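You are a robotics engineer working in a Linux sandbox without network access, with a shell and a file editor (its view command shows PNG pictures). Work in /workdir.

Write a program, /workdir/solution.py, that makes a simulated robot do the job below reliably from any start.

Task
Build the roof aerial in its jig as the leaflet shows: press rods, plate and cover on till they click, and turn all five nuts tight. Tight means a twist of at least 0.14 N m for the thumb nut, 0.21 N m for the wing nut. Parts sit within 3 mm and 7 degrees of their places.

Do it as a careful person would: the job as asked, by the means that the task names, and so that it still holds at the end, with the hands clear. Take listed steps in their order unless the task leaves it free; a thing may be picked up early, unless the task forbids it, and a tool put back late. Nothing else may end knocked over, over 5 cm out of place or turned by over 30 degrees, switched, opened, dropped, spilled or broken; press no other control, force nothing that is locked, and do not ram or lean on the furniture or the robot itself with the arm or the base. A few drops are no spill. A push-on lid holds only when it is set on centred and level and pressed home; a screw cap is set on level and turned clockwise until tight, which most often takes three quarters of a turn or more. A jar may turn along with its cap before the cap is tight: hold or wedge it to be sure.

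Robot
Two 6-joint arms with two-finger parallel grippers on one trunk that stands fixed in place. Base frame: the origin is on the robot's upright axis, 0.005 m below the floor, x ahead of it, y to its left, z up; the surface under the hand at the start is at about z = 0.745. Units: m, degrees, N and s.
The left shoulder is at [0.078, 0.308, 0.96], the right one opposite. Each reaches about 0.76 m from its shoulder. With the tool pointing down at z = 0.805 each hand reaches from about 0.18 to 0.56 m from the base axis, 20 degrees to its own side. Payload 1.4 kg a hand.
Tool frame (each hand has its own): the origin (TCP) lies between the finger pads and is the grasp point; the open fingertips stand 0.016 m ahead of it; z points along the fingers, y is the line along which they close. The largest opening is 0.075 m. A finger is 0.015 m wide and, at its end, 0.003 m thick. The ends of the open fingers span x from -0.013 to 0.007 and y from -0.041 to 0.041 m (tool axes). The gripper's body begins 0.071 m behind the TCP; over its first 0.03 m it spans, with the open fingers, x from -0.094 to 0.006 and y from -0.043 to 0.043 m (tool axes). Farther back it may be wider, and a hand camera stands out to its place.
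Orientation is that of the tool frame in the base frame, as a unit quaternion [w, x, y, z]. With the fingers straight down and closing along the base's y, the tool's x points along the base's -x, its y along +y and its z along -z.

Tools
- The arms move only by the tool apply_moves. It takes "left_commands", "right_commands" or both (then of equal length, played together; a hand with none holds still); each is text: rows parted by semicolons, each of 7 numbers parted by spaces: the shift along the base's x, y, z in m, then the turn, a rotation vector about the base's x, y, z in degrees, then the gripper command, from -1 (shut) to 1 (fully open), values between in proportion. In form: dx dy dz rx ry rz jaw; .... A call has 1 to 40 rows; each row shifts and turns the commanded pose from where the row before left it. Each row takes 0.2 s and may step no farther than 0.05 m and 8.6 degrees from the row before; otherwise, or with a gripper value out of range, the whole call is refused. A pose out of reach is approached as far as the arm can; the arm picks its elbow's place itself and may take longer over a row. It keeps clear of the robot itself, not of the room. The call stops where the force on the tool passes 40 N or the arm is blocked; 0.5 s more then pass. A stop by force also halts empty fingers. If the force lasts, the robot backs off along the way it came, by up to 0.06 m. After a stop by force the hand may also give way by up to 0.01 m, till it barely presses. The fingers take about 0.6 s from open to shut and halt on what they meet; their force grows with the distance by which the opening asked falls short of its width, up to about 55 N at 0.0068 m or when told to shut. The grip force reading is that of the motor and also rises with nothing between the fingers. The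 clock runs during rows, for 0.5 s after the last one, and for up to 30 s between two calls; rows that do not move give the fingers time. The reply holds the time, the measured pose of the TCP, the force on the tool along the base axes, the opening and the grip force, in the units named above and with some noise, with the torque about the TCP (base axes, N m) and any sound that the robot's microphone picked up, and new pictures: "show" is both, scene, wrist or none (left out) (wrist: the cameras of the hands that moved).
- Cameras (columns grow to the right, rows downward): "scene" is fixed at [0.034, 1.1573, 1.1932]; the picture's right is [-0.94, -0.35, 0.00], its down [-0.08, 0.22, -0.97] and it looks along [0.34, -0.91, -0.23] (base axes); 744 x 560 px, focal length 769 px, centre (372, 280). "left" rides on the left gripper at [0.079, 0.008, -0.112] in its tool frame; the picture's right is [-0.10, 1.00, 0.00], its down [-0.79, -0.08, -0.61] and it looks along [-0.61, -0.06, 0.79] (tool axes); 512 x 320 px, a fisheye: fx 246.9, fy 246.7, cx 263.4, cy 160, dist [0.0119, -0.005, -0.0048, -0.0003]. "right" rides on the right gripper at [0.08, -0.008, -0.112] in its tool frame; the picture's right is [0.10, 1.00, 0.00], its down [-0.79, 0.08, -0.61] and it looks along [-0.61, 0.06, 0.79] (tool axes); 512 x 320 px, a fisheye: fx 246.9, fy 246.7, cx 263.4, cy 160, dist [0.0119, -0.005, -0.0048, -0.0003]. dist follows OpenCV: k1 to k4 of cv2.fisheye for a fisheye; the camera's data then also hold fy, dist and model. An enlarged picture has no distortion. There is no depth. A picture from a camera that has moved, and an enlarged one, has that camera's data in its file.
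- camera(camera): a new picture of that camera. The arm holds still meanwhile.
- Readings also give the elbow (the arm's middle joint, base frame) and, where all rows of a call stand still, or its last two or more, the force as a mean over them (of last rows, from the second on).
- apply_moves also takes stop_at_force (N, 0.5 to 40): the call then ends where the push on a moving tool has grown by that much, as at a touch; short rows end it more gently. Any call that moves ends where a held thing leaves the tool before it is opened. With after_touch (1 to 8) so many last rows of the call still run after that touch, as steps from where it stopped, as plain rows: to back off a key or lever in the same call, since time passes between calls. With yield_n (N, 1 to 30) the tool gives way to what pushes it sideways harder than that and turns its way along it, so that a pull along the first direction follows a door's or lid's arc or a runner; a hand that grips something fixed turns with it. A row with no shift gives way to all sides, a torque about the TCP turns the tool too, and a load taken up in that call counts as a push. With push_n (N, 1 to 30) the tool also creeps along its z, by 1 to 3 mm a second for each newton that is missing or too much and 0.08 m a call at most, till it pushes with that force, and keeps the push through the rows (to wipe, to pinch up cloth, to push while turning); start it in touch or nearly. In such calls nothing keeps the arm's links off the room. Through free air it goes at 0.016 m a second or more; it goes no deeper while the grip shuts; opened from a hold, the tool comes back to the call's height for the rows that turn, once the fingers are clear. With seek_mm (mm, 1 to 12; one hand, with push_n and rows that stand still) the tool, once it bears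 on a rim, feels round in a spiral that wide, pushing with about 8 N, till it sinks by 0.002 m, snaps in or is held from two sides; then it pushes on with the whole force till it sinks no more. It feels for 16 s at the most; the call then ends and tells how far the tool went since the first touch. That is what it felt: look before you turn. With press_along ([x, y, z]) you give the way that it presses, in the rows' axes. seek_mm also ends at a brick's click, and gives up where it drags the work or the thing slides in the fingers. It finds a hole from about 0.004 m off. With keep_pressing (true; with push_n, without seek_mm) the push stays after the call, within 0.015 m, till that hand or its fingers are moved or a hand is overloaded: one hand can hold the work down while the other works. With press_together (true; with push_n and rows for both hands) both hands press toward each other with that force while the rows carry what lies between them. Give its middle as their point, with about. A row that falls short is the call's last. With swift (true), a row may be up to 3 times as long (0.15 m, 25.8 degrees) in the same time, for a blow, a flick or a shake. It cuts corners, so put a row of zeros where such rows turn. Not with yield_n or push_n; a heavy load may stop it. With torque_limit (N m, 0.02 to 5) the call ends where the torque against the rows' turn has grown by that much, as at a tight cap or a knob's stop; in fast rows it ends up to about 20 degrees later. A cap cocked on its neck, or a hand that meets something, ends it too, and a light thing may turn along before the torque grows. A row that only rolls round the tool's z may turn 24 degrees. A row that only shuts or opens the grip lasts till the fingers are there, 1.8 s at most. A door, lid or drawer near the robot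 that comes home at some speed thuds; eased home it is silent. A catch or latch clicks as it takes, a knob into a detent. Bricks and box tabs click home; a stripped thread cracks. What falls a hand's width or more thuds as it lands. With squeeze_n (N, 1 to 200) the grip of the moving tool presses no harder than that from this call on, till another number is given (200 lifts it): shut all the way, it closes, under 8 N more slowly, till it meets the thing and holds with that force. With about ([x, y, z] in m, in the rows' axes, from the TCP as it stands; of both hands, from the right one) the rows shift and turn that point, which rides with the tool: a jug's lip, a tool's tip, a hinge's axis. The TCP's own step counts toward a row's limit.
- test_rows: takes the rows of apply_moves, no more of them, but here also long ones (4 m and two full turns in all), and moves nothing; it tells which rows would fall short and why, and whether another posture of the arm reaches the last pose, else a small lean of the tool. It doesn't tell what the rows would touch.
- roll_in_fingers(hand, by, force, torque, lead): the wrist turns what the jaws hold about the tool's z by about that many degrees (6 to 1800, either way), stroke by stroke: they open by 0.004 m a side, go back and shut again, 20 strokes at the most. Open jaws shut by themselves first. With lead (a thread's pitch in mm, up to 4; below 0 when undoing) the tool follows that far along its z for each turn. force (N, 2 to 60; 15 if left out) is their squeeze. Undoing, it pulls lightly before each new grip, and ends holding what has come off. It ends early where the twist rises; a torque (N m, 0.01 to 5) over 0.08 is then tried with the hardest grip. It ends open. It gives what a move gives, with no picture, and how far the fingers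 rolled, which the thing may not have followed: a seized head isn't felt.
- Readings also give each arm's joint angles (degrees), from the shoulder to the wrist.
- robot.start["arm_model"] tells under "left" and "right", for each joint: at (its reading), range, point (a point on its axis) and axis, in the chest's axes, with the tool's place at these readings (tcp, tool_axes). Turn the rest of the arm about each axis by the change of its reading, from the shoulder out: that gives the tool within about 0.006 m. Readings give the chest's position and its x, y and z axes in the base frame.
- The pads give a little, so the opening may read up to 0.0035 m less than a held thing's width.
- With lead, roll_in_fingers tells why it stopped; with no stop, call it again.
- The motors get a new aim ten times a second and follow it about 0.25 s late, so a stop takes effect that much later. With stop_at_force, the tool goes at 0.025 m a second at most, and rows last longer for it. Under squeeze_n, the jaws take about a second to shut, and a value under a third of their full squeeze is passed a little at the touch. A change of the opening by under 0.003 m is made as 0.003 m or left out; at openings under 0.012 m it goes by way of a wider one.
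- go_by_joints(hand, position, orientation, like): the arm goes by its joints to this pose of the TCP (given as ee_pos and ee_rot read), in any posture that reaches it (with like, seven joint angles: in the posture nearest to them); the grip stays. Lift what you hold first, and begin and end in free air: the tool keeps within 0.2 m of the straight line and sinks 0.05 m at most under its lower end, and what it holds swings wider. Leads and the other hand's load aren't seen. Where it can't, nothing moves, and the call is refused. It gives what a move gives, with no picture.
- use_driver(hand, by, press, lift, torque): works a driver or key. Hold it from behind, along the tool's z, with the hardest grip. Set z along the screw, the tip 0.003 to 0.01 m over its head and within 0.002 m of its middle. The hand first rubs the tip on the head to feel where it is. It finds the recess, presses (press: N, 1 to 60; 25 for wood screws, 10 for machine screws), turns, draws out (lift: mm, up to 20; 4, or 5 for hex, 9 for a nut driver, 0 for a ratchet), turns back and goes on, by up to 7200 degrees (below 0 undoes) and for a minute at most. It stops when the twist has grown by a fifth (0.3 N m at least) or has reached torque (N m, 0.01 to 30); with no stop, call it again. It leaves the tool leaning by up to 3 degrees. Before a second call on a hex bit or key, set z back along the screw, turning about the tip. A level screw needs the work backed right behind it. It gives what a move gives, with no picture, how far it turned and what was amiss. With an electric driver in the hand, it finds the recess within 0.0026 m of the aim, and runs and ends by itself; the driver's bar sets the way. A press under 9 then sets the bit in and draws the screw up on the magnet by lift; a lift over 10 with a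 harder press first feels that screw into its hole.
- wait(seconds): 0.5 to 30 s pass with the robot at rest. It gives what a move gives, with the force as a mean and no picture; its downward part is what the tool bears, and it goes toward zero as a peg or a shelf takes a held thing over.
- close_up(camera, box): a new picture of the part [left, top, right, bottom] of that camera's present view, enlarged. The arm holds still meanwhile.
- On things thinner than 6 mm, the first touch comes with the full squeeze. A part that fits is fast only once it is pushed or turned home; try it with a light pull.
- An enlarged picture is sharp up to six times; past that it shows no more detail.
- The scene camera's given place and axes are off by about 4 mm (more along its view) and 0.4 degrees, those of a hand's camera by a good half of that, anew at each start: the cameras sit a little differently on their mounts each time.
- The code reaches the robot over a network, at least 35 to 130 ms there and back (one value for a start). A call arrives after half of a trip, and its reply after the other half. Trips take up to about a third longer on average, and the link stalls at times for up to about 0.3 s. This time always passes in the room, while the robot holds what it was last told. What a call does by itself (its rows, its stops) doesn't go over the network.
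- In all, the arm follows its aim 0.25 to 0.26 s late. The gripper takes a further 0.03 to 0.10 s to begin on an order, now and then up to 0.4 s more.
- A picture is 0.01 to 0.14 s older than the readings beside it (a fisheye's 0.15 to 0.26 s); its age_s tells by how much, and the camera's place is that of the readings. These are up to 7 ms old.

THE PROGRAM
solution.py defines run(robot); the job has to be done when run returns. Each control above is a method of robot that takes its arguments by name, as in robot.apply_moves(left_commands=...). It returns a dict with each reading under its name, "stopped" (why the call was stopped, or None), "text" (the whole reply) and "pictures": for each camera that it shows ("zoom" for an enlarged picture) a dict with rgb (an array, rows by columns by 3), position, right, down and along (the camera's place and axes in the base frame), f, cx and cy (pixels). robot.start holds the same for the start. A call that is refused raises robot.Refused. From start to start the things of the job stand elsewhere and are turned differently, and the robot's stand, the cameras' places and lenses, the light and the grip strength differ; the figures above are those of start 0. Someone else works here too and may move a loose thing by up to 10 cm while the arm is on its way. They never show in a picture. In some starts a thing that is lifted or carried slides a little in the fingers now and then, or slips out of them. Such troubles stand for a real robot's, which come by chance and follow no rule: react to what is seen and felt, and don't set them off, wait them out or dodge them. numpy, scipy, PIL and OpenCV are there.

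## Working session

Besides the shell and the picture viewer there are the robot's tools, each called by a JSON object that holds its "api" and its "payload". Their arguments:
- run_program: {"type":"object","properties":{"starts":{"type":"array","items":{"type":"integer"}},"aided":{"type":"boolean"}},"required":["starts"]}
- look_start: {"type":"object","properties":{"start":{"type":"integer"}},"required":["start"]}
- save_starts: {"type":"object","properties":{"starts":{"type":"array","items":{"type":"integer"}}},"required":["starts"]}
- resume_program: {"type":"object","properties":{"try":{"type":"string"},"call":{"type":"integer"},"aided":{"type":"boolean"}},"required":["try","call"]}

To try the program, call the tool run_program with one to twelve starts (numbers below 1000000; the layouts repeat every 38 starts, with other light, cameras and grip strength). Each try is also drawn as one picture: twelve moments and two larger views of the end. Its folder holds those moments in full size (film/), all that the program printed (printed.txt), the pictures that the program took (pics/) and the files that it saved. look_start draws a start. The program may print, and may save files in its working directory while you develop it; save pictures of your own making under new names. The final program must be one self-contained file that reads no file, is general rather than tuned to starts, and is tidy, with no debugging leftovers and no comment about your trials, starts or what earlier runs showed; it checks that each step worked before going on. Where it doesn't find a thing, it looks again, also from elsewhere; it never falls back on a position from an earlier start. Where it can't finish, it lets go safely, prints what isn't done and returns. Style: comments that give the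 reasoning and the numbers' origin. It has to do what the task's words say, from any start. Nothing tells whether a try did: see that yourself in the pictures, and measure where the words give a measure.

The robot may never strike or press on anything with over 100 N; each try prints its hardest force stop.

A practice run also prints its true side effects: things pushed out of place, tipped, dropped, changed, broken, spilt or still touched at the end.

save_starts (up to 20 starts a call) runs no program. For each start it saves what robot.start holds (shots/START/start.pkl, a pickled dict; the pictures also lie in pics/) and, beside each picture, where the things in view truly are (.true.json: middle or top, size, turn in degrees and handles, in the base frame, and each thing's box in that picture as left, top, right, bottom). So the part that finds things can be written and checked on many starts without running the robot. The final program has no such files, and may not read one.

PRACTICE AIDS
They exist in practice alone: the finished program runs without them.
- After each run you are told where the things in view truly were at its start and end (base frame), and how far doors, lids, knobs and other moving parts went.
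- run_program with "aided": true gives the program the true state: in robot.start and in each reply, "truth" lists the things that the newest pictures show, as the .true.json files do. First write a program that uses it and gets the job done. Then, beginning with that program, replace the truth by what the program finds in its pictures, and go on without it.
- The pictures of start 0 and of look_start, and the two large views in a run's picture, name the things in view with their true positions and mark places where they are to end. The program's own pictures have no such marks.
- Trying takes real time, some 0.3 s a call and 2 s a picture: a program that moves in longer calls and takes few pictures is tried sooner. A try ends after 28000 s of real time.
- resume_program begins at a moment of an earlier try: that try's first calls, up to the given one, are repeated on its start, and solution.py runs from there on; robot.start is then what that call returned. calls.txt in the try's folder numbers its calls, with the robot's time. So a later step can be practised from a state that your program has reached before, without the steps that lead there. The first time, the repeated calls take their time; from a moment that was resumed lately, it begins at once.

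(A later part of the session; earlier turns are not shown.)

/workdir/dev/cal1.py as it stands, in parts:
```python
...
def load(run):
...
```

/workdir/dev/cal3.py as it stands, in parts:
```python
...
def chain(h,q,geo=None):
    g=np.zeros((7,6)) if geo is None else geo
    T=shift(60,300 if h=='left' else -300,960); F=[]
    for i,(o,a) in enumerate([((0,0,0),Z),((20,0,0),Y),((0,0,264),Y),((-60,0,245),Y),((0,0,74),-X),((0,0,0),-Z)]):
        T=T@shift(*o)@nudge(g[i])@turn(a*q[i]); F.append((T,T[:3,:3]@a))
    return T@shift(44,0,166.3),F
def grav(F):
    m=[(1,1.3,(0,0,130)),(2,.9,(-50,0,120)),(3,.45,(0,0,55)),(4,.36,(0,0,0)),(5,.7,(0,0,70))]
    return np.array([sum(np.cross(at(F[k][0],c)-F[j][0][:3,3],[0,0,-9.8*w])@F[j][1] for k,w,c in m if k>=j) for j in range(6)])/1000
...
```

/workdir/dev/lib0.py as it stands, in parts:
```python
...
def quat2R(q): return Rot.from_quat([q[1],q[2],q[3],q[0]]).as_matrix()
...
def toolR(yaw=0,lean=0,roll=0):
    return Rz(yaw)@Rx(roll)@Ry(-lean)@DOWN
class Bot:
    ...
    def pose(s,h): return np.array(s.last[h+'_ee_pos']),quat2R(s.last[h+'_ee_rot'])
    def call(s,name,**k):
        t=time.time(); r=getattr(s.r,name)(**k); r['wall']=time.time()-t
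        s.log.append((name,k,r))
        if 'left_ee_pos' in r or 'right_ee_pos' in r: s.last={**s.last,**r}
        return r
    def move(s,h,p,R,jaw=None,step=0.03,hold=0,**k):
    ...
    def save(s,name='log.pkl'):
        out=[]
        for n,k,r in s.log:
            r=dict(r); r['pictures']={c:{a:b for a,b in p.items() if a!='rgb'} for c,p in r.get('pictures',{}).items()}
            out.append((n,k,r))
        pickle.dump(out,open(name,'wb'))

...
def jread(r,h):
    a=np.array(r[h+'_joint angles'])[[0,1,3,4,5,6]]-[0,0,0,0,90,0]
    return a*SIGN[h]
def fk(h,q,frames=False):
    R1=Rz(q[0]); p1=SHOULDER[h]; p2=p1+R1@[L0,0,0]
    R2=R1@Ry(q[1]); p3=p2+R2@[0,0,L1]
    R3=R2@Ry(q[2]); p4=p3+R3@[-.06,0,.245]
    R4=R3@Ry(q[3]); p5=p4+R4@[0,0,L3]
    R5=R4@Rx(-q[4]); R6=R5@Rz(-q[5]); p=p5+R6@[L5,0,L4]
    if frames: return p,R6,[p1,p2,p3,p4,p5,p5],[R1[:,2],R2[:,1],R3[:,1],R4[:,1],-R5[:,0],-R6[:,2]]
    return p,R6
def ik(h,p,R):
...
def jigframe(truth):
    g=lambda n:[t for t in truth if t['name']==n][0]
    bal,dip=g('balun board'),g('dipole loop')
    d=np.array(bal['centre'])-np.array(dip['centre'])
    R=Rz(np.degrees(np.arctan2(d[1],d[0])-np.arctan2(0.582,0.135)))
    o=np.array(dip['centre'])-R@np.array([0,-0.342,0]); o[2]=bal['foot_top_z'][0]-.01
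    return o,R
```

```bash
cd /workdir/dev; cat > k1.py <<'E'
from cal3 import *
for run in['../runs/004_start5','../runs/004_start10','../runs/005_start4']:
    L=pickle.load(open(run+'/log.pkl','rb'))
    for h in('left','right'):
        A=[];B=[];G=[]
        for n,k,r in L:
            if 'cmd' in r and r['cmd'][0]==h:
                qc=lib0.ik(*r['cmd']); q=lib0.ik(h,np.array(r[h+'_ee_pos']),lib0.quat2R(r[h+'_ee_rot']))
                if qc is None or abs(qc-q).max()>2: continue
                T,F=chain(h,q); f=np.array(r[h+'_wrist_force']); m=np.array(r[h+'_ft_torque'])
                A.append(qc-q); B.append([-(np.cross(T[:3,3]-Fj[:3,3],f)/1000+m)@a for Fj,a in F]); G.append(grav(F))
        A=np.array(A);B=np.array(B);G=np.array(G)
        if len(A)<8: continue
        print(run,h,len(A))
        for j in range(6):
            c=np.polyfit(A[:,j],B[:,j],1); p=A[:,j][A[:,j]>0.2]; m=A[:,j][A[:,j]<-0.2]
            print('  ',j,'K Nm/rad %.1f'%(c[0]/RAD),'c %.3f'%c[1],'res %.3f'%np.std(B[:,j]-np.polyval(c,A[:,j])),'pos',np.percentile(p,[25,50,75,95]) if len(p) else '','neg',np.percentile(-m,[25,50,75,95]) if len(m) else '')
E
python3 k1.py
```

```text
../runs/004_start5 left 31
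   0 K Nm/rad 2.6 c 0.005 res 0.203 pos [0.27 0.39 0.47 0.61] neg [0.27 0.28 0.35 0.41]
   1 K Nm/rad -13.1 c 0.003 res 0.239 pos [0.81 1.01 1.21 1.37] neg [0.29 0.49 0.63 0.67]
   2 K Nm/rad 45.1 c 0.243 res 0.381 pos [0.31 0.43 0.47 0.72] neg [0.77 0.94 1.19 1.54]
   3 K Nm/rad -19.2 c -0.077 res 0.403 pos [0.46 0.55 0.6  0.73] neg [0.54 0.59 0.7  0.99]
   4 K Nm/rad 4.1 c 0.004 res 0.094 pos [0.27 0.34 0.45 0.62] neg [0.37 0.48 0.57 0.72]
   5 K Nm/rad 3.3 c 0.015 res 0.061 pos [0.28 0.38 0.51 0.55] neg [0.49 0.65 0.75 0.86]
../runs/004_start5 right 10
   0 K Nm/rad 16.4 c 0.008 res 0.099 pos [0.47 0.54 0.55 0.55] neg [0.24 0.34 0.5  0.58]
   1 K Nm/rad -12.8 c -0.013 res 0.195 pos [0.63 0.67 0.7  0.71] neg [0.66 0.66 0.69 0.7 ]
   2 K Nm/rad 43.3 c -0.121 res 0.379 pos [0.55 0.69 0.8  0.97] neg [0.33 0.51 0.67 0.87]
   3 K Nm/rad -33.5 c -0.119 res 0.192 pos [0.45 0.48 0.58 0.66] neg [0.45 0.52 0.57 0.67]
   4 K Nm/rad -5.4 c 0.021 res 0.099 pos [0.54 0.69 0.72 0.74] neg [0.49 0.51 0.61 0.73]
   5 K Nm/rad 2.2 c -0.014 res 0.057 pos [0.6  0.67 0.75 0.81] neg [0.46 0.55 0.65 0.72]
../runs/004_start10 left 32
   0 K Nm/rad 17.2 c -0.023 res 0.205 pos [0.34 0.36 0.45 0.87] neg [0.24 0.26 0.27 0.27]
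   1 K Nm/rad -9.6 c -0.020 res 0.253 pos [0.78 0.87 1.02 1.23] neg [0.44 0.64 0.72 0.9 ]
   2 K Nm/rad 34.1 c -0.108 res 0.395 pos [0.44 0.63 0.94 1.21] neg [0.49 0.62 0.88 1.25]
   3 K Nm/rad -23.8 c -0.152 res 0.351 pos [0.22 0.34 0.48 0.69] neg [0.3  0.38 0.6  1.  ]
   4 K Nm/rad -4.0 c 0.001 res 0.096 pos [0.34 0.47 0.59 0.68] neg [0.42 0.48 0.62 0.87]
   5 K Nm/rad 3.5 c 0.016 res 0.053 pos [0.33 0.48 0.55 0.6 ] neg [0.41 0.49 0.64 0.86]
../runs/004_start10 right 32
   0 K Nm/rad 5.0 c 0.018 res 0.266 pos [0.29 0.41 0.46 0.54] neg [0.32 0.39 0.64 0.98]
   1 K Nm/rad -9.7 c -0.005 res 0.231 pos [0.65 0.73 0.95 1.12] neg [0.78 0.8  0.91 1.  ]
   2 K Nm/rad 39.9 c -0.168 res 0.363 pos [0.43 0.64 0.92 1.16] neg [0.32 0.54 0.85 1.17]
   3 K Nm/rad -23.0 c -0.254 res 0.380 pos [0.38 0.44 0.64 0.85] neg [0.29 0.4  0.45 0.79]
   4 K Nm/rad 0.2 c 0.025 res 0.114 pos [0.4  0.5  0.53 0.72] neg [0.31 0.36 0.44 0.58]
   5 K Nm/rad 1.6 c -0.022 res 0.060 pos [0.31 0.42 0.62 0.93] neg [0.4  0.61 0.72 0.79]
```

```bash
cd /workdir; cat > solution.py <<'E'
import sys; sys.path.insert(0,'/workdir/dev')
from lib0 import *
np.set_printoptions(suppress=True,linewidth=200,precision=2)
def run(robot):
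    sys.stdout=open('out.txt','w',buffering=1)
    b=Bot(robot); o,RJ=jigframe(robot.start['truth']); h='left'
    P=o+RJ@[-.14,.15,0]; R=toolR(0,0)
    b.move(h,P+[0,0,.2],R,jaw=-1); b.move(h,P+[0,0,.08],R,hold=2)
    q0=ik(h,*b.cmd[h])
    def q(): return ik(h,*b.pose(h))
    for d in[2,0,.3,.6,.9,1.2,1.5,1.8,2.1,2.2,2.3,2.3,2,1.6,1.2,.8,.4,.3,.2,.2]:
        b.move(h,*fk(h,q0+d*np.array([1,1,-1,-1,1,1])),hold=1); print('Q',d,(q()-q0)*[1,1,-1,-1,1,1])
    b.call('wait',seconds=10); print('Q wait',(q()-q0)*[1,1,-1,-1,1,1])
    for z in[50,35,25,20,15,10,5,0,-5,-10,-15,-10,0,10,20,50]:
        b.move(h,P+[0,0,z/1000],R,step=.01,hold=2); print('Z',z,ik(h,*b.cmd[h])-q(),(b.pose(h)[0]-P)*1000)
    def rows(d,n): return ';'.join(['%f %f %f 0 0 0 -1'%tuple(d)]*n)
    def show(tag,r):
        print('##',tag,(b.pose(h)[0]-P)*1000,Rot.from_matrix(b.pose(h)[1]@R.T).as_rotvec(degrees=True),r['time_s'],r['left_wrist_force'],r['stopped'],[l for l in r['text'].split('\n') if not l.startswith(('left','right','chest','time'))])
    def am(tag,rw,**k): show(tag,b.call('apply_moves',left_commands=rw,**k))
    def wiggle():
        for s in(1,-1): am('wig',rows([.02*s,.02*s,0.01*s],1)+';'+rows([-.005*s,-.005*s,-.0025*s],4))
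    wiggle()
    am('stop',rows([0,0,-.004],15),stop_at_force=8); am('zero',rows([0,0,0],3)); am('up40',rows([0,0,.01],4)); wiggle()
    am('down25',rows([0,0,-.005],5)); am('push',rows([0,0,0],15),push_n=20); am('zero',rows([0,0,0],3)); am('up40',rows([0,0,.01],4)); wiggle()
    am('down25',rows([0,0,-.005],5)); am('seek',rows([0,0,0],5),push_n=15,seek_mm=2); am('zero',rows([0,0,0],3)); am('up40',rows([0,0,.01],4)); wiggle()
    show('gbj',b.call('go_by_joints',hand=h,position=list(P+[0,0,.06]),orientation=[0,0,1,0])); wiggle()
    b.save()
E
```

```text
(no output)
```

{"api": "run_program", "payload": {"starts": [5], "aided": true}}

```text
start 5: the program ran to its end; ended at 106 s after 61 calls; force stops 0; side effects: none; picture: runs/007_start5/film.png
truly, at the start (base frame, m): dipole loop middle [0.355, -0.446, 0.762], turned -95.0 degrees; balun board middle [0.542, 0.122, 0.763], turned -5.0 degrees; reflector grid middle [0.348, -0.525, 0.804], turned 85.0 degrees; nylon washer middle [0.292, -0.252, 0.758], turned -95.0 degrees; mast saddle middle [0.446, -0.327, 0.753], turned -95.0 degrees; mast strap middle [0.508, -0.332, 0.765], turned -95.0 degrees; short director rod middle [0.338, 0.317, 0.759], turned -95.0 degrees; short director rod middle [0.501, 0.226, 0.759], turned -95.0 degrees; medium director rod middle [0.332, 0.241, 0.759], turned -95.0 degrees; medium director rod middle [0.504, 0.263, 0.759], turned -95.0 degrees; medium director rod middle [0.342, 0.355, 0.759], turned -95.0 degrees; long director rod middle [0.335, 0.279, 0.759], turned -95.0 degrees; long director rod middle [0.62, 0.191, 0.754], turned -29.0 degrees; terminal plate middle [0.297, 0.17, 0.763], turned -145.0 degrees; thumb nut middle [0.447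, -0.121, 0.754], turned -59.0 degrees; thumb nut middle [0.533, 0.029, 0.754], turned -148.0 degrees
truly, at the end (base frame, m): dipole loop middle [0.355, -0.446, 0.762], turned -95.0 degrees; balun board middle [0.542, 0.122, 0.763], turned -5.0 degrees; reflector grid middle [0.348, -0.525, 0.804], turned 85.0 degrees; nylon washer middle [0.292, -0.252, 0.758], turned -95.0 degrees; mast saddle middle [0.446, -0.327, 0.753], turned -95.0 degrees; mast strap middle [0.508, -0.332, 0.765], turned -95.0 degrees; short director rod middle [0.338, 0.317, 0.759], turned -95.0 degrees; short director rod middle [0.501, 0.226, 0.759], turned -95.0 degrees; medium director rod middle [0.331, 0.241, 0.759], turned -95.0 degrees; medium director rod middle [0.504, 0.263, 0.759], turned -95.0 degrees; medium director rod middle [0.342, 0.354, 0.759], turned -95.0 degrees; long director rod middle [0.335, 0.279, 0.759], turned -95.0 degrees; long director rod middle [0.62, 0.191, 0.754], turned -29.0 degrees; terminal plate middle [0.297, 0.17, 0.763], turned -145.0 degrees; thumb nut middle [0.447, -0.121, 0.754], turned -59.0 degrees; thumb nut middle [0.533, 0.029, 0.754], turned -148.0 degrees
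```

```bash
cd /workdir/runs/007_start5; grep '^Q' out.txt; grep -B1 '^Z' out.txt | sed 's/gap.*//; s/.* wall//' | paste - -; grep '^##' out.txt
```

```text
Q 2 [1.55 1.58 1.27 1.77 1.78 1.75]
Q 0 [-0.04  0.75  0.5   0.09  0.49  0.73]
Q 0.3 [0.13 0.76 0.35 0.33 0.57 0.67]
Q 0.6 [0.32 0.82 0.41 0.25 0.65 0.94]
Q 0.9 [0.59 0.83 0.44 0.63 0.73 0.9 ]
Q 1.2 [1.04 0.92 0.72 0.93 0.89 1.01]
Q 1.5 [1.35 0.94 1.05 1.11 1.05 1.27]
Q 1.8 [1.43 1.2  1.16 1.34 1.62 1.64]
Q 2.1 [2.01 1.48 1.5  1.68 1.7  1.75]
Q 2.2 [2.01 1.68 1.74 1.65 1.7  1.74]
Q 2.3 [1.99 1.74 1.77 2.23 2.11 2.21]
Q 2.3 [1.99 1.74 1.77 2.23 2.11 2.21]
Q 2 [1.97 1.7  1.92 1.8  2.03 2.12]
Q 1.6 [1.76 1.74 1.92 1.53 1.7  2.  ]
Q 1.2 [1.36 1.69 1.88 1.27 1.46 1.48]
Q 0.8 [0.88 1.71 1.46 0.73 0.97 1.29]
Q 0.4 [0.63 1.2  0.71 0.65 0.81 0.86]
Q 0.3 [0.4  1.1  0.64 0.54 0.89 0.98]
Q 0.2 [0.35 1.06 0.59 0.07 0.89 0.57]
Q 0.2 [0.35 1.06 0.59 0.07 0.89 0.57]
Q wait [0.35 1.06 0.59 0.07 0.89 0.57]
 1.2 err [3.9 0.5 3.3] [ 0.1 -0.8  0.8] F [0.2, 0.6, 1.3] [0.02, -0.03, 0.02] 	Z 50 [-0.27  0.54  0.24 -0.3  -0.65 -0.53] [ 3.85  0.5  53.3 ]
 0.9 err [ 3.8 -0.7  4.4] [ 0.1 -0.8  0.7] F [-0.4, 0.3, 1.2] [0.02, -0.05, -0.02] 	Z 35 [-0.1   0.59  0.49 -0.6  -0.65 -0.58] [ 3.75 -0.7  39.4 ]
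 0.9 err [ 4.  -0.6  3.9] [ 0.1 -0.8  0.7] F [-0.3, 0.3, 0.9] [0.01, -0.01, 0.05] 	Z 25 [-0.14  0.54  0.44 -0.5  -0.65 -0.54] [ 3.95 -0.6  28.9 ]
 0.8 err [ 3.2 -0.   3.6] [ 0.1 -0.8  0.7] F [0.3, 0.1, 0.6] [0.0, -0.03, 0.03] 	Z 20 [-0.12  0.67  0.13 -0.31 -0.65 -0.57] [ 3.15 -0.   23.6 ]
 0.9 err [ 3.4 -0.4  4.9] [ 0.1 -0.8  0.7] F [1.4, 1.1, 1.0] [0.02, 0.05, -0.01] 	Z 15 [-0.09  0.81  0.28 -0.61 -0.65 -0.59] [ 3.35 -0.4  19.9 ]
 3.1 err [ 4.  -0.6  6.6] [ 0.1 -0.8  0.7] F [0.8, 1.1, 6.1] [-0.05, -0.06, 0.02] 	Z 10 [-0.14  1.    0.49 -1.   -0.65 -0.54] [ 3.95 -0.6  16.6 ]
 4.7 err [ 4.1 -0.6 11.1] [ 0.1 -0.8  0.7] F [0.3, 1.2, 6.8] [0.02, -0.02, 0.02] 	Z 5 [-0.15  1.72  0.64 -1.87 -0.65 -0.53] [ 4.05 -0.6  16.1 ]
 4.5 err [ 4.1 -0.7 15.4] [ 0.1 -0.8  0.7] F [0.6, 1.7, 8.5] [0.02, -0.07, 0.04] 	Z 0 [-0.14  2.41  0.76 -2.69 -0.65 -0.54] [ 4.05 -0.7  15.4 ]
 4.4 err [ 4.  -0.7 20.2] [ 0.1 -0.8  0.7] F [0.1, 2.7, 10.6] [0.03, -0.09, 0.03] 	Z -5 [-0.13  3.22  0.83 -3.57 -0.65 -0.56] [ 3.95 -0.7  15.2 ]
 3.0 err [ 4.  -0.7 25.2] [ 0.1 -0.8  0.7] F [-0.5, 2.6, 10.5] [0.06, -0.08, 0.05] 	Z -10 [-0.13  4.06  0.92 -4.5  -0.65 -0.56] [ 3.95 -0.7  15.2 ]
 3.0 err [ 4.  -0.7 30.2] [ 0.1 -0.8  0.7] F [0.7, 2.6, 10.3] [0.05, -0.09, 0.04] 	Z -15 [-0.13  4.92  0.98 -5.41 -0.65 -0.56] [ 3.95 -0.7  15.2 ]
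 4.2 err [ 4.  -0.7 25.5] [ 0.1 -0.8  0.7] F [1.2, 1.6, 10.5] [0.06, -0.08, 0.04] 	Z -10 [-0.13  4.11  0.93 -4.55 -0.65 -0.56] [ 3.95 -0.7  15.5 ]
 5.2 err [ 4.1 -0.7 16.2] [ 0.1 -0.8  0.7] F [1.2, -0.1, 6.2] [0.04, -0.07, 0.01] 	Z 0 [-0.14  2.54  0.79 -2.84 -0.65 -0.54] [ 4.05 -0.7  16.2 ]
 3.5 err [2.1 1.6 7.5] [ 0.6 -0.3  0.7] F [1.1, -1.0, -0.9] [0.01, -0.03, 0.0] 	Z 10 [-0.18  1.12  0.46 -1.74 -0.65 -0.51] [ 2.05  1.6  17.5 ]
 1.1 err [0.3 2.9 7.7] [ 0.6 -0.1  0.6] F [0.9, 0.7, -0.3] [-0.01, -0.02, 0.02] 	Z 20 [-0.19  1.31  0.11 -1.75 -0.49 -0.39] [ 0.25  2.9  27.7 ]
 1.2 err [-1.1  4.6  6.1] [0.9 0.2 0.6] F [-0.5, 0.6, -1.2] [0.02, -0.01, 0.0] 	Z 50 [-0.23  0.96  0.13 -1.9  -0.49 -0.35] [-1.15  4.6  56.1 ]
## wig [ 3.05  2.4  62.9 ] [ 0.34 -0.23  0.  ] 56.2 [2.0, 0.1, 0.2] None []
## wig [-1.25  2.9  59.5 ] [ 0.57 -0.11  0.23] 57.9 [-0.4, -1.0, -1.7] None []
## stop [ 3.15 -1.7  16.6 ] [ 0.   -0.57  0.23] 61.4 [0.8, -0.3, 1.3] stopped in row 14 (left hand): the force on the tool changed by as much as was asked; the commanded pose now lies on the row's line, as far along as the tool got ["stopped in row 14 (left hand): the force on the tool changed by as much as was asked; the commanded pose now lies on the row's line, as far along as the tool got"]
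## zero [ 3.05 -1.6  16.6 ] [ 0.   -0.57  0.23] 62.6 [0.2, -0.6, 0.4] None []
## up40 [-2.35  3.7  50.3 ] [1.03 0.46 0.23] 64.0 [-0.3, -0.2, -1.3] None []
## wig [ 2.45  3.1  57.3 ] [ 0.46 -0.23  0.11] 65.6 [-1.5, 0.9, 0.6] None []
## wig [-1.45  2.1  52.8 ] [0.69 0.11 0.34] 67.2 [-0.9, 0.5, -0.1] None []
## down25 [ 2.15 -1.2  35.4 ] [-0.11 -0.57  0.34] 68.8 [-1.6, 0.0, -0.1] None []
## push [ 2.65 -1.   15.  ] [-0.23 -0.34  0.34] 70.8 [0.3, 0.5, 10.8] None []
## zero [ 2.55 -1.1  14.9 ] [-0.23 -0.34  0.34] 72.1 [-0.6, 1.1, 11.1] None []
## up40 [-2.85  4.3  31.4 ] [0.8  0.57 0.23] 73.5 [-0.3, -0.1, -1.4] None []
## wig [ 1.95  1.8  38.9 ] [0.23 0.   0.11] 75.1 [0.9, 0.4, 1.6] None []
## wig [ 0.15 -0.5  33.4 ] [0.34 0.11 0.34] 76.7 [0.0, -1.1, -0.5] None []
## down25 [ 1.55 -1.6  16.1 ] [-0.23 -0.46  0.34] 78.3 [0.6, 1.5, 1.8] None []
## seek [ 1.05 -2.3  15.7 ] [-0.34  0.    0.92] 95.7 [0.6, -0.6, 7.8] None ['the left tool went since the first touch: [0.0, -0.0002, 0.0]']
## zero [ 0.95 -2.4  15.7 ] [-0.34  0.    0.92] 96.9 [0.5, -0.2, 8.7] None []
## up40 [-4.45  3.7  35.3 ] [0.69 0.92 1.49] 98.4 [0.7, -0.7, -0.9] None []
## wig [ 1.65  1.2  42.4 ] [-0.11  0.23  1.72] 100.0 [0.3, -0.6, 0.6] None []
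## wig [-1.85 -0.3  38.6 ] [0.   0.34 1.95] 101.6 [1.1, -0.9, -0.8] None []
## gbj [-3.65  2.   54.2 ] [0.57 0.69 0.23] 102.5 [-1.2, 1.0, -0.9] None []
## wig [ 1.35  1.   62.3 ] [ 0.    0.11 -0.34] 104.1 [0.7, -0.5, -0.4] None []
## wig [-1.45 -1.6  57.3 ] [0.11 0.23 0.  ] 105.7 [0.0, -0.1, 0.5] None []
```

```bash
cd /workdir/dev; python3 - <<'E'
from lib0 import *
np.set_printoptions(suppress=True,linewidth=220,precision=2)
L=pickle.load(open('../runs/007_start5/log.pkl','rb')); h='left'; t=0
for i,(n,k,r) in enumerate(L[:42]):
    if 'cmd' in r:
        qc=ik(*r['cmd']); q=ik(h,np.array(r[h+'_ee_pos']),quat2R(r[h+'_ee_rot']))
        print(i,'%.1f'%(r['time_s']-t),qc,jread(r,h),q-jread(r,h),r[h+'_ee_pos'],r['stopped'],[l for l in r['text'].split('\n') if not l.startswith(('left','right','chest','time'))])
    t=r['time_s']
print(L[48][1],L[48][2]['text'])
E
```

```text
1 1.0 [-44.95  16.22  93.72  70.05  -0.    44.95] [-45.   16.9  93.1  70.4   0.3  44.8] [ 0.04  0.04  0.05  0.07 -0.06 -0.07] [0.2608, 0.0567, 0.9446] None []
2 1.8 [-44.95  24.74 110.96  44.29  -0.    44.95] [-45.1  24.1 110.7  44.4   0.3  44.9] [ 0.01  0.09 -0.07  0.06 -0.06 -0.04] [0.2617, 0.0547, 0.8299] None []
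3 1.0 [-42.95  26.74 108.96  42.29   2.    46.95] [-43.4  26.3 109.7  42.5   1.8  46.7] [ 0.    0.02 -0.01  0.03 -0.02 -0.  ] [0.2787, 0.0563, 0.8201] None []
4 1.0 [-44.95  24.74 110.96  44.29  -0.    44.95] [-45.   25.5 110.5  44.2   0.5  45.7] [ 0.02 -0.   -0.03  0.   -0.01 -0.03] [0.262, 0.0556, 0.8234] None []
5 1.1 [-44.65  25.04 110.66  43.99   0.3   45.25] [-44.8  25.6 110.5  44.1   0.5  45.6] [-0.01 -0.09  0.11 -0.14  0.07  0.02] [0.2629, 0.0564, 0.8227] None []
6 1.0 [-44.35  25.34 110.36  43.69   0.6   45.55] [-44.7  25.6 110.5  44.1   0.7  45.9] [ 0.07 -0.04  0.05 -0.05 -0.05 -0.01] [0.2638, 0.0571, 0.8226] None []
7 1.0 [-44.05  25.64 110.06  43.39   0.9   45.85] [-44.3  25.6 110.5  43.7   0.7  45.8] [-0.06 -0.02  0.02 -0.04  0.03  0.04] [0.2664, 0.057, 0.8224] None []
8 1.0 [-43.75  25.94 109.76  43.09   1.2   46.15] [-44.   25.6 110.3  43.3   0.9  46.1] [ 0.1   0.06 -0.06  0.06 -0.01 -0.14] [0.2707, 0.0569, 0.8226] None []
9 1.0 [-43.45  26.24 109.46  42.79   1.5   46.45] [-43.6  25.6 110.   43.2   1.1  46.2] [ 0.    0.09 -0.09 -0.02 -0.05  0.02] [0.2744, 0.0562, 0.8234] None []
10 1.0 [-43.15  26.54 109.16  42.49   1.8   46.75] [-43.5  26.  109.7  43.    1.6  46.6] [-0.01 -0.05  0.1  -0.05  0.02 -0.01] [0.2767, 0.0567, 0.822] None []
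11 1.1 [-42.85  26.84 108.86  42.19   2.1   47.05] [-43.   26.2 109.5  42.6   1.6  46.7] [ 0.06  0.02 -0.04  0.01  0.1  -0.  ] [0.2815, 0.0569, 0.8215] None []
12 1.0 [-42.75  26.94 108.76  42.09   2.2   47.15] [-42.9  26.4 109.3  42.6   1.6  46.7] [-0.03  0.02 -0.08  0.04  0.1  -0.01] [0.2822, 0.0563, 0.8212] None []
13 1.0 [-42.65  27.04 108.66  41.99   2.3   47.25] [-42.9  26.5 109.1  42.1   2.1  47.1] [-0.06 -0.02  0.09 -0.04  0.01  0.06] [0.2848, 0.055, 0.8206] None []
14 1.0 [-42.65  27.04 108.66  41.99   2.3   47.25] [-42.9  26.5 109.1  42.1   2.1  47.1] [-0.06 -0.02  0.09 -0.04  0.01  0.06] [0.2848, 0.055, 0.8206] None []
15 1.2 [-42.95  26.74 108.96  42.29   2.    46.95] [-42.9  26.5 109.   42.5   2.   47.1] [-0.08 -0.06  0.04 -0.01  0.03 -0.03] [0.284, 0.0553, 0.8215] None []
16 1.0 [-43.35  26.34 109.36  42.69   1.6   46.55] [-43.2  26.5 109.   42.8   1.7  46.9] [ 0.01 -0.01  0.05 -0.03  0.    0.05] [0.2815, 0.0548, 0.8215] None []
17 1.0 [-43.75  25.94 109.76  43.09   1.2   46.15] [-43.6  26.5 109.   43.    1.5  46.5] [ 0.02 -0.07  0.09  0.02 -0.04 -0.07] [0.2784, 0.054, 0.8219] None []
18 1.0 [-44.15  25.54 110.16  43.49   0.8   45.75] [-44.1  26.4 109.6  43.4   1.   46.2] [ 0.03  0.05 -0.09  0.16 -0.03  0.04] [0.2717, 0.0548, 0.8209] None []
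19 1.1 [-44.55  25.14 110.56  43.89   0.4   45.35] [-44.4  26.  110.1  43.8   0.8  45.8] [ 0.08 -0.06  0.16 -0.16  0.01  0.  ] [0.2674, 0.0567, 0.8213] None []
20 1.0 [-44.65  25.04 110.66  43.99   0.3   45.25] [-44.5  25.8 110.3  43.7   0.8  45.8] [-0.05  0.05  0.02  0.06  0.09  0.12] [0.2661, 0.0564, 0.8216] None []
21 1.1 [-44.75  24.94 110.76  44.09   0.2   45.15] [-44.5  25.9 110.3  44.2   0.8  45.5] [-0.1  -0.09  0.07  0.03  0.09  0.02] [0.2643, 0.0581, 0.8219] None []
22 1.0 [-44.75  24.94 110.76  44.09   0.2   45.15] [-44.5  25.9 110.3  44.2   0.8  45.5] [-0.1  -0.09  0.07  0.03  0.09  0.02] [0.2643, 0.0581, 0.8219] None []
24 1.6 [-44.95  28.52 113.35  38.13  -0.    44.95] [-44.7  28.  113.1  38.4   0.6  45.5] [ 0.02 -0.02  0.    0.03  0.05 -0.02] [0.2637, 0.0571, 0.7993] None []
25 1.4 [-44.95  30.63 114.25  35.12  -0.    44.95] [-44.8  30.  113.9  35.6   0.6  45.5] [-0.04  0.04 -0.14  0.12  0.05  0.03] [0.2636, 0.0559, 0.7854] None []
26 1.4 [-44.95  32.11 114.74  33.15  -0.    44.95] [-44.8  31.5 114.4  33.6   0.6  45.5] [-0.01  0.07 -0.1   0.05  0.05 -0.01] [0.2638, 0.056, 0.7749] None []
27 1.2 [-44.95  32.87 114.95  32.17  -0.    44.95] [-44.8  32.2 114.7  32.6   0.6  45.5] [-0.03  0.    0.13 -0.11  0.05  0.01] [0.263, 0.0566, 0.7696] None []
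28 1.3 [-44.95  33.65 115.15  31.2   -0.    44.95] [-44.8  32.9 114.8  31.8   0.6  45.5] [-0.05 -0.06  0.06  0.02  0.05  0.04] [0.2632, 0.0562, 0.7659] None []
29 1.2 [-44.95  34.44 115.32  30.24  -0.    44.95] [-44.8  33.5 114.9  31.1   0.6  45.5] [-0.01 -0.07 -0.07  0.15  0.05 -0.01] [0.2638, 0.056, 0.7626] None []
30 1.2 [-44.95  35.24 115.47  29.29  -0.    44.95] [-44.8  33.5 114.9  31.    0.6  45.5] [ 0.    0.02 -0.07  0.16  0.05 -0.02] [0.2639, 0.056, 0.7621] None []
31 1.2 [-44.95  36.06 115.59  28.35  -0.    44.95] [-44.8  33.6 114.9  30.9   0.6  45.5] [-0.01  0.04 -0.06  0.14  0.05 -0.01] [0.2639, 0.0559, 0.7614] None []
32 1.2 [-44.95  36.89 115.7   27.42  -0.    44.95] [-44.8  33.6 114.9  30.9   0.6  45.5] [-0.02  0.06 -0.04  0.09  0.05  0.  ] [0.2638, 0.0559, 0.7612] None []
33 0.8 [-44.95  37.73 115.78  26.49  -0.    44.95] [-44.8  33.6 114.9  30.9   0.6  45.5] [-0.02  0.06 -0.04  0.09  0.05  0.  ] [0.2638, 0.0559, 0.7612] None []
34 0.9 [-44.95  38.58 115.84  25.58  -0.    44.95] [-44.8  33.6 114.9  30.9   0.6  45.5] [-0.02  0.06 -0.04  0.09  0.05  0.  ] [0.2638, 0.0559, 0.7612] None []
35 1.2 [-44.95  37.73 115.78  26.49  -0.    44.95] [-44.8  33.6 114.9  31.    0.6  45.5] [-0.02  0.02 -0.05  0.05  0.05  0.  ] [0.2638, 0.0559, 0.7615] None []
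36 1.4 [-44.95  36.06 115.59  28.35  -0.    44.95] [-44.8  33.5 114.9  31.1   0.6  45.5] [-0.01  0.02 -0.09  0.09  0.05 -0.01] [0.2639, 0.0559, 0.7622] None []
37 1.4 [-44.95  34.44 115.32  30.24  -0.    44.95] [-44.8  33.3 114.8  32.    0.6  45.5] [ 0.03  0.02  0.06 -0.02  0.05 -0.04] [0.2619, 0.0582, 0.7635] None []
38 1.4 [-44.95  32.87 114.95  32.17  -0.    44.95] [-44.7  31.6 114.8  33.9   0.5  45.4] [-0.06 -0.04  0.04  0.02 -0.01 -0.07] [0.2601, 0.0595, 0.7737] None []
39 1.8 [-44.95  28.52 113.35  38.13  -0.    44.95] [-44.7  27.6 113.2  40.    0.5  45.3] [-0.02 -0.04  0.01  0.04 -0.01 -0.  ] [0.2587, 0.0612, 0.8021] None []
{'left_commands': '0.000000 0.000000 0.000000 0 0 0 -1;0.000000 0.000000 0.000000 0 0 0 -1;0.000000 0.000000 0.000000 0 0 0 -1;0.000000 0.000000 0.000000 0 0 0 -1;0.000000 0.000000 0.000000 0 0 0 -1;0.000000 0.000000 0.000000 0 0 0 -1;0.000000 0.000000 0.000000 0 0 0 -1;0.000000 0.000000 0.000000 0 0 0 -1;0.000000 0.000000 0.000000 0 0 0 -1;0.000000 0.000000 0.000000 0 0 0 -1;0.000000 0.000000 0.000000 0 0 0 -1;0.000000 0.000000 0.000000 0 0 0 -1;0.000000 0.000000 0.000000 0 0 0 -1;0.000000 0.000000 0.000000 0 0 0 -1;0.000000 0.000000 0.000000 0 0 0 -1', 'push_n': 20} time_s: 70.8
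left_ee_pos: [0.2625, 0.0556, 0.761]
left_ee_rot: [0.003, -0.003, 1.0, -0.002]
left_wrist_force: [0.3, 0.5, 10.8]
left_mean force: [-0.22, 0.49, 6.55]
left_ft_torque: [0.04, -0.06, 0.0]
left_finger_gap: 0.0
left_grasp_force: 40.8
left_joint angles: [44.8, 33.7, 0.0, 115.0, 30.9, 90.1, 45.2]
left_elbow: [0.1779, 0.1832, 1.1799]
left hand out of reach, approached as far as the arm can: row 7 (row 7: the arm would meet the robot's body; short by 0.0 m and 0.0 degrees)
right_ee_pos: [0.3197, -0.2306, 0.9939]
right_ee_rot: [0.001, 0.0, 1.0, 0.006]
right_wrist_force: [0.4, -0.2, -0.3]
right_mean force: [-0.13, 0.07, -0.01]
right_ft_torque: [0.01, 0.01, 0.0]
right_finger_gap: 0.0749
right_grasp_force: 0.1
right_joint angles: [12.5, 8.4, 0.0, 92.4, 78.9, 89.3, 12.5]
right_elbow: [0.1172, -0.2871, 1.2209]
left joints allow a turn about the tool's z of: [140.0, -70.0]
chest position: [-0.0001, 0.0, 0.9599]
chest axes: [[1.0, 0.0, 0.0001], [0.0, 1.0, 0.0], [-0.0001, 0.0, 1.0]]
```

View /workdir/runs/007_start5/film.png

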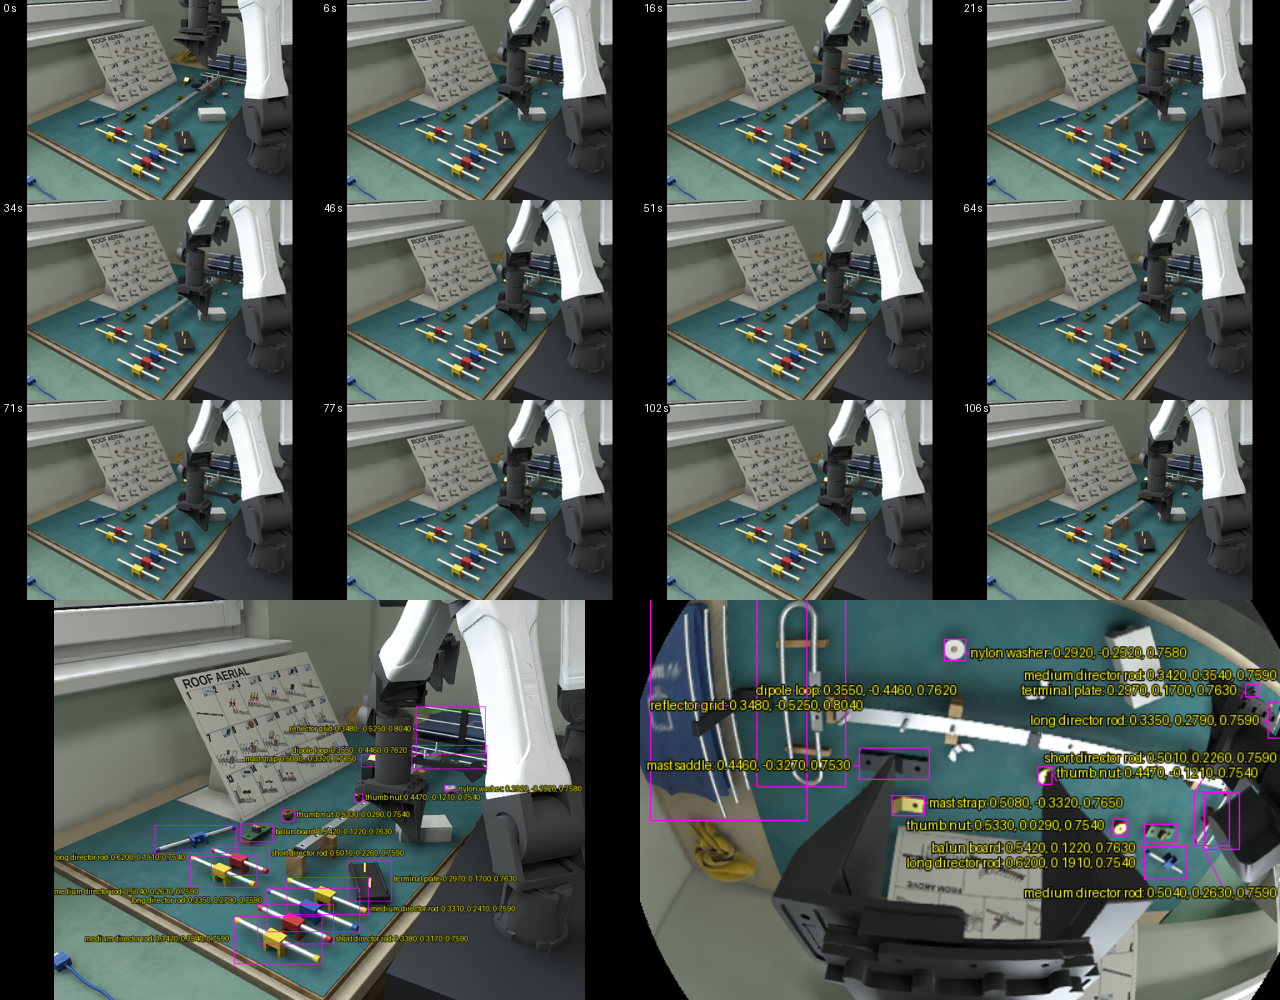

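```bash
cd /workdir; cat > solution.py <<'E'
import sys; sys.path.insert(0,'/workdir/dev')
from lib0 import *
np.set_printoptions(suppress=True,linewidth=200,precision=2)
def run(robot):
    sys.stdout=open('out.txt','w',buffering=1)
    b=Bot(robot); o,RJ=jigframe(robot.start['truth']); h='left'
    b.move('right',[0.25,-0.5,1.02],toolR(-40,0))
    P=np.array([.42,.1,.9]); R=toolR(0,0)
    b.move(h,P,R,jaw=-1,hold=2)
    q0=ik(h,*b.cmd[h])
    def q(): return ik(h,*b.pose(h))
    def am(tag,rw,**k):
        r=b.call('apply_moves',left_commands=rw,**k); print('##',tag,(b.pose(h)[0]-P)*1000,q()-q0,r['time_s'])
    for d in(1e-6,1e-5,1e-4,5e-4,2e-3):
        for k in range(6): am('z%g'%d,'0 0 %.7f 0 0 0 -1;0 0 0 0 0 0 -1'%(d*(-1)**k))
    for k in range(8): am('big','.01 .01 .02 3 3 3 -1;0 0 0 0 0 0 -1;'+'-.0025 -.0025 -.005 -.75 -.75 -.75 -1;'*4+'0 0 0 0 0 0 -1')
    for k in range(12): am('down','0 0 -.001 0 0 0 -1')
    for k in range(12): am('downS','0 0 -.001 0 0 0 -1',stop_at_force=20)
    for k in range(12): am('downY','0 0 -.001 0 0 0 -1',yield_n=30)
    for k in range(6): am('push','0 0 0 0 0 0 -1',push_n=1)
    b.call('go_by_joints',hand=h,position=list(P),orientation=[0,0,1,0])
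    for y in(.1,.3,.5):
      for z in(.7,.72,.74,.76,.78,.8,.85,.9,1.):
        r=b.call('test_rows',left_commands='-.07 %f %f 0 0 0 -1;'%(y-.1,z-.9)+';'.join(['-.01 0 0 0 0 0 -1']*30)); print('T',y,z,r['text'][:330].replace('\n',' | '))
    print(r)
    b.save()
E
```

```text
(no output)
```

{"api": "run_program", "payload": {"starts": [5], "aided": true}}

```text
start 5: the program ran to its end; ended at 90 s after 110 calls; force stops 0; side effects: none; picture: runs/008_start5/film.png
truly, at the start (base frame, m): dipole loop middle [0.355, -0.446, 0.762], turned -95.0 degrees; balun board middle [0.542, 0.122, 0.763], turned -5.0 degrees; reflector grid middle [0.348, -0.525, 0.804], turned 85.0 degrees; nylon washer middle [0.292, -0.252, 0.758], turned -95.0 degrees; mast saddle middle [0.446, -0.327, 0.753], turned -95.0 degrees; mast strap middle [0.508, -0.332, 0.765], turned -95.0 degrees; short director rod middle [0.338, 0.317, 0.759], turned -95.0 degrees; short director rod middle [0.501, 0.226, 0.759], turned -95.0 degrees; medium director rod middle [0.332, 0.241, 0.759], turned -95.0 degrees; medium director rod middle [0.504, 0.263, 0.759], turned -95.0 degrees; medium director rod middle [0.342, 0.355, 0.759], turned -95.0 degrees; long director rod middle [0.335, 0.279, 0.759], turned -95.0 degrees; long director rod middle [0.62, 0.191, 0.754], turned -29.0 degrees; terminal plate middle [0.297, 0.17, 0.763], turned -145.0 degrees; thumb nut middle [0.447, -0.121, 0.754], turned -59.0 degrees; thumb nut middle [0.533, 0.029, 0.754], turned -148.0 degrees
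truly, at the end (base frame, m): dipole loop middle [0.355, -0.446, 0.762], turned -95.0 degrees; balun board middle [0.542, 0.122, 0.763], turned -5.0 degrees; reflector grid middle [0.348, -0.525, 0.804], turned 85.0 degrees; nylon washer middle [0.292, -0.252, 0.758], turned -95.0 degrees; mast saddle middle [0.446, -0.327, 0.753], turned -95.0 degrees; mast strap middle [0.508, -0.332, 0.765], turned -95.0 degrees; short director rod middle [0.338, 0.317, 0.759], turned -95.0 degrees; short director rod middle [0.501, 0.226, 0.759], turned -95.0 degrees; medium director rod middle [0.332, 0.241, 0.759], turned -95.0 degrees; medium director rod middle [0.504, 0.263, 0.759], turned -95.0 degrees; medium director rod middle [0.342, 0.355, 0.759], turned -95.0 degrees; long director rod middle [0.335, 0.279, 0.759], turned -95.0 degrees; long director rod middle [0.62, 0.191, 0.754], turned -29.0 degrees; terminal plate middle [0.297, 0.17, 0.763], turned -145.0 degrees; thumb nut middle [0.447, -0.121, 0.754], turned -59.0 degrees; thumb nut middle [0.533, 0.029, 0.754], turned -148.0 degrees
```

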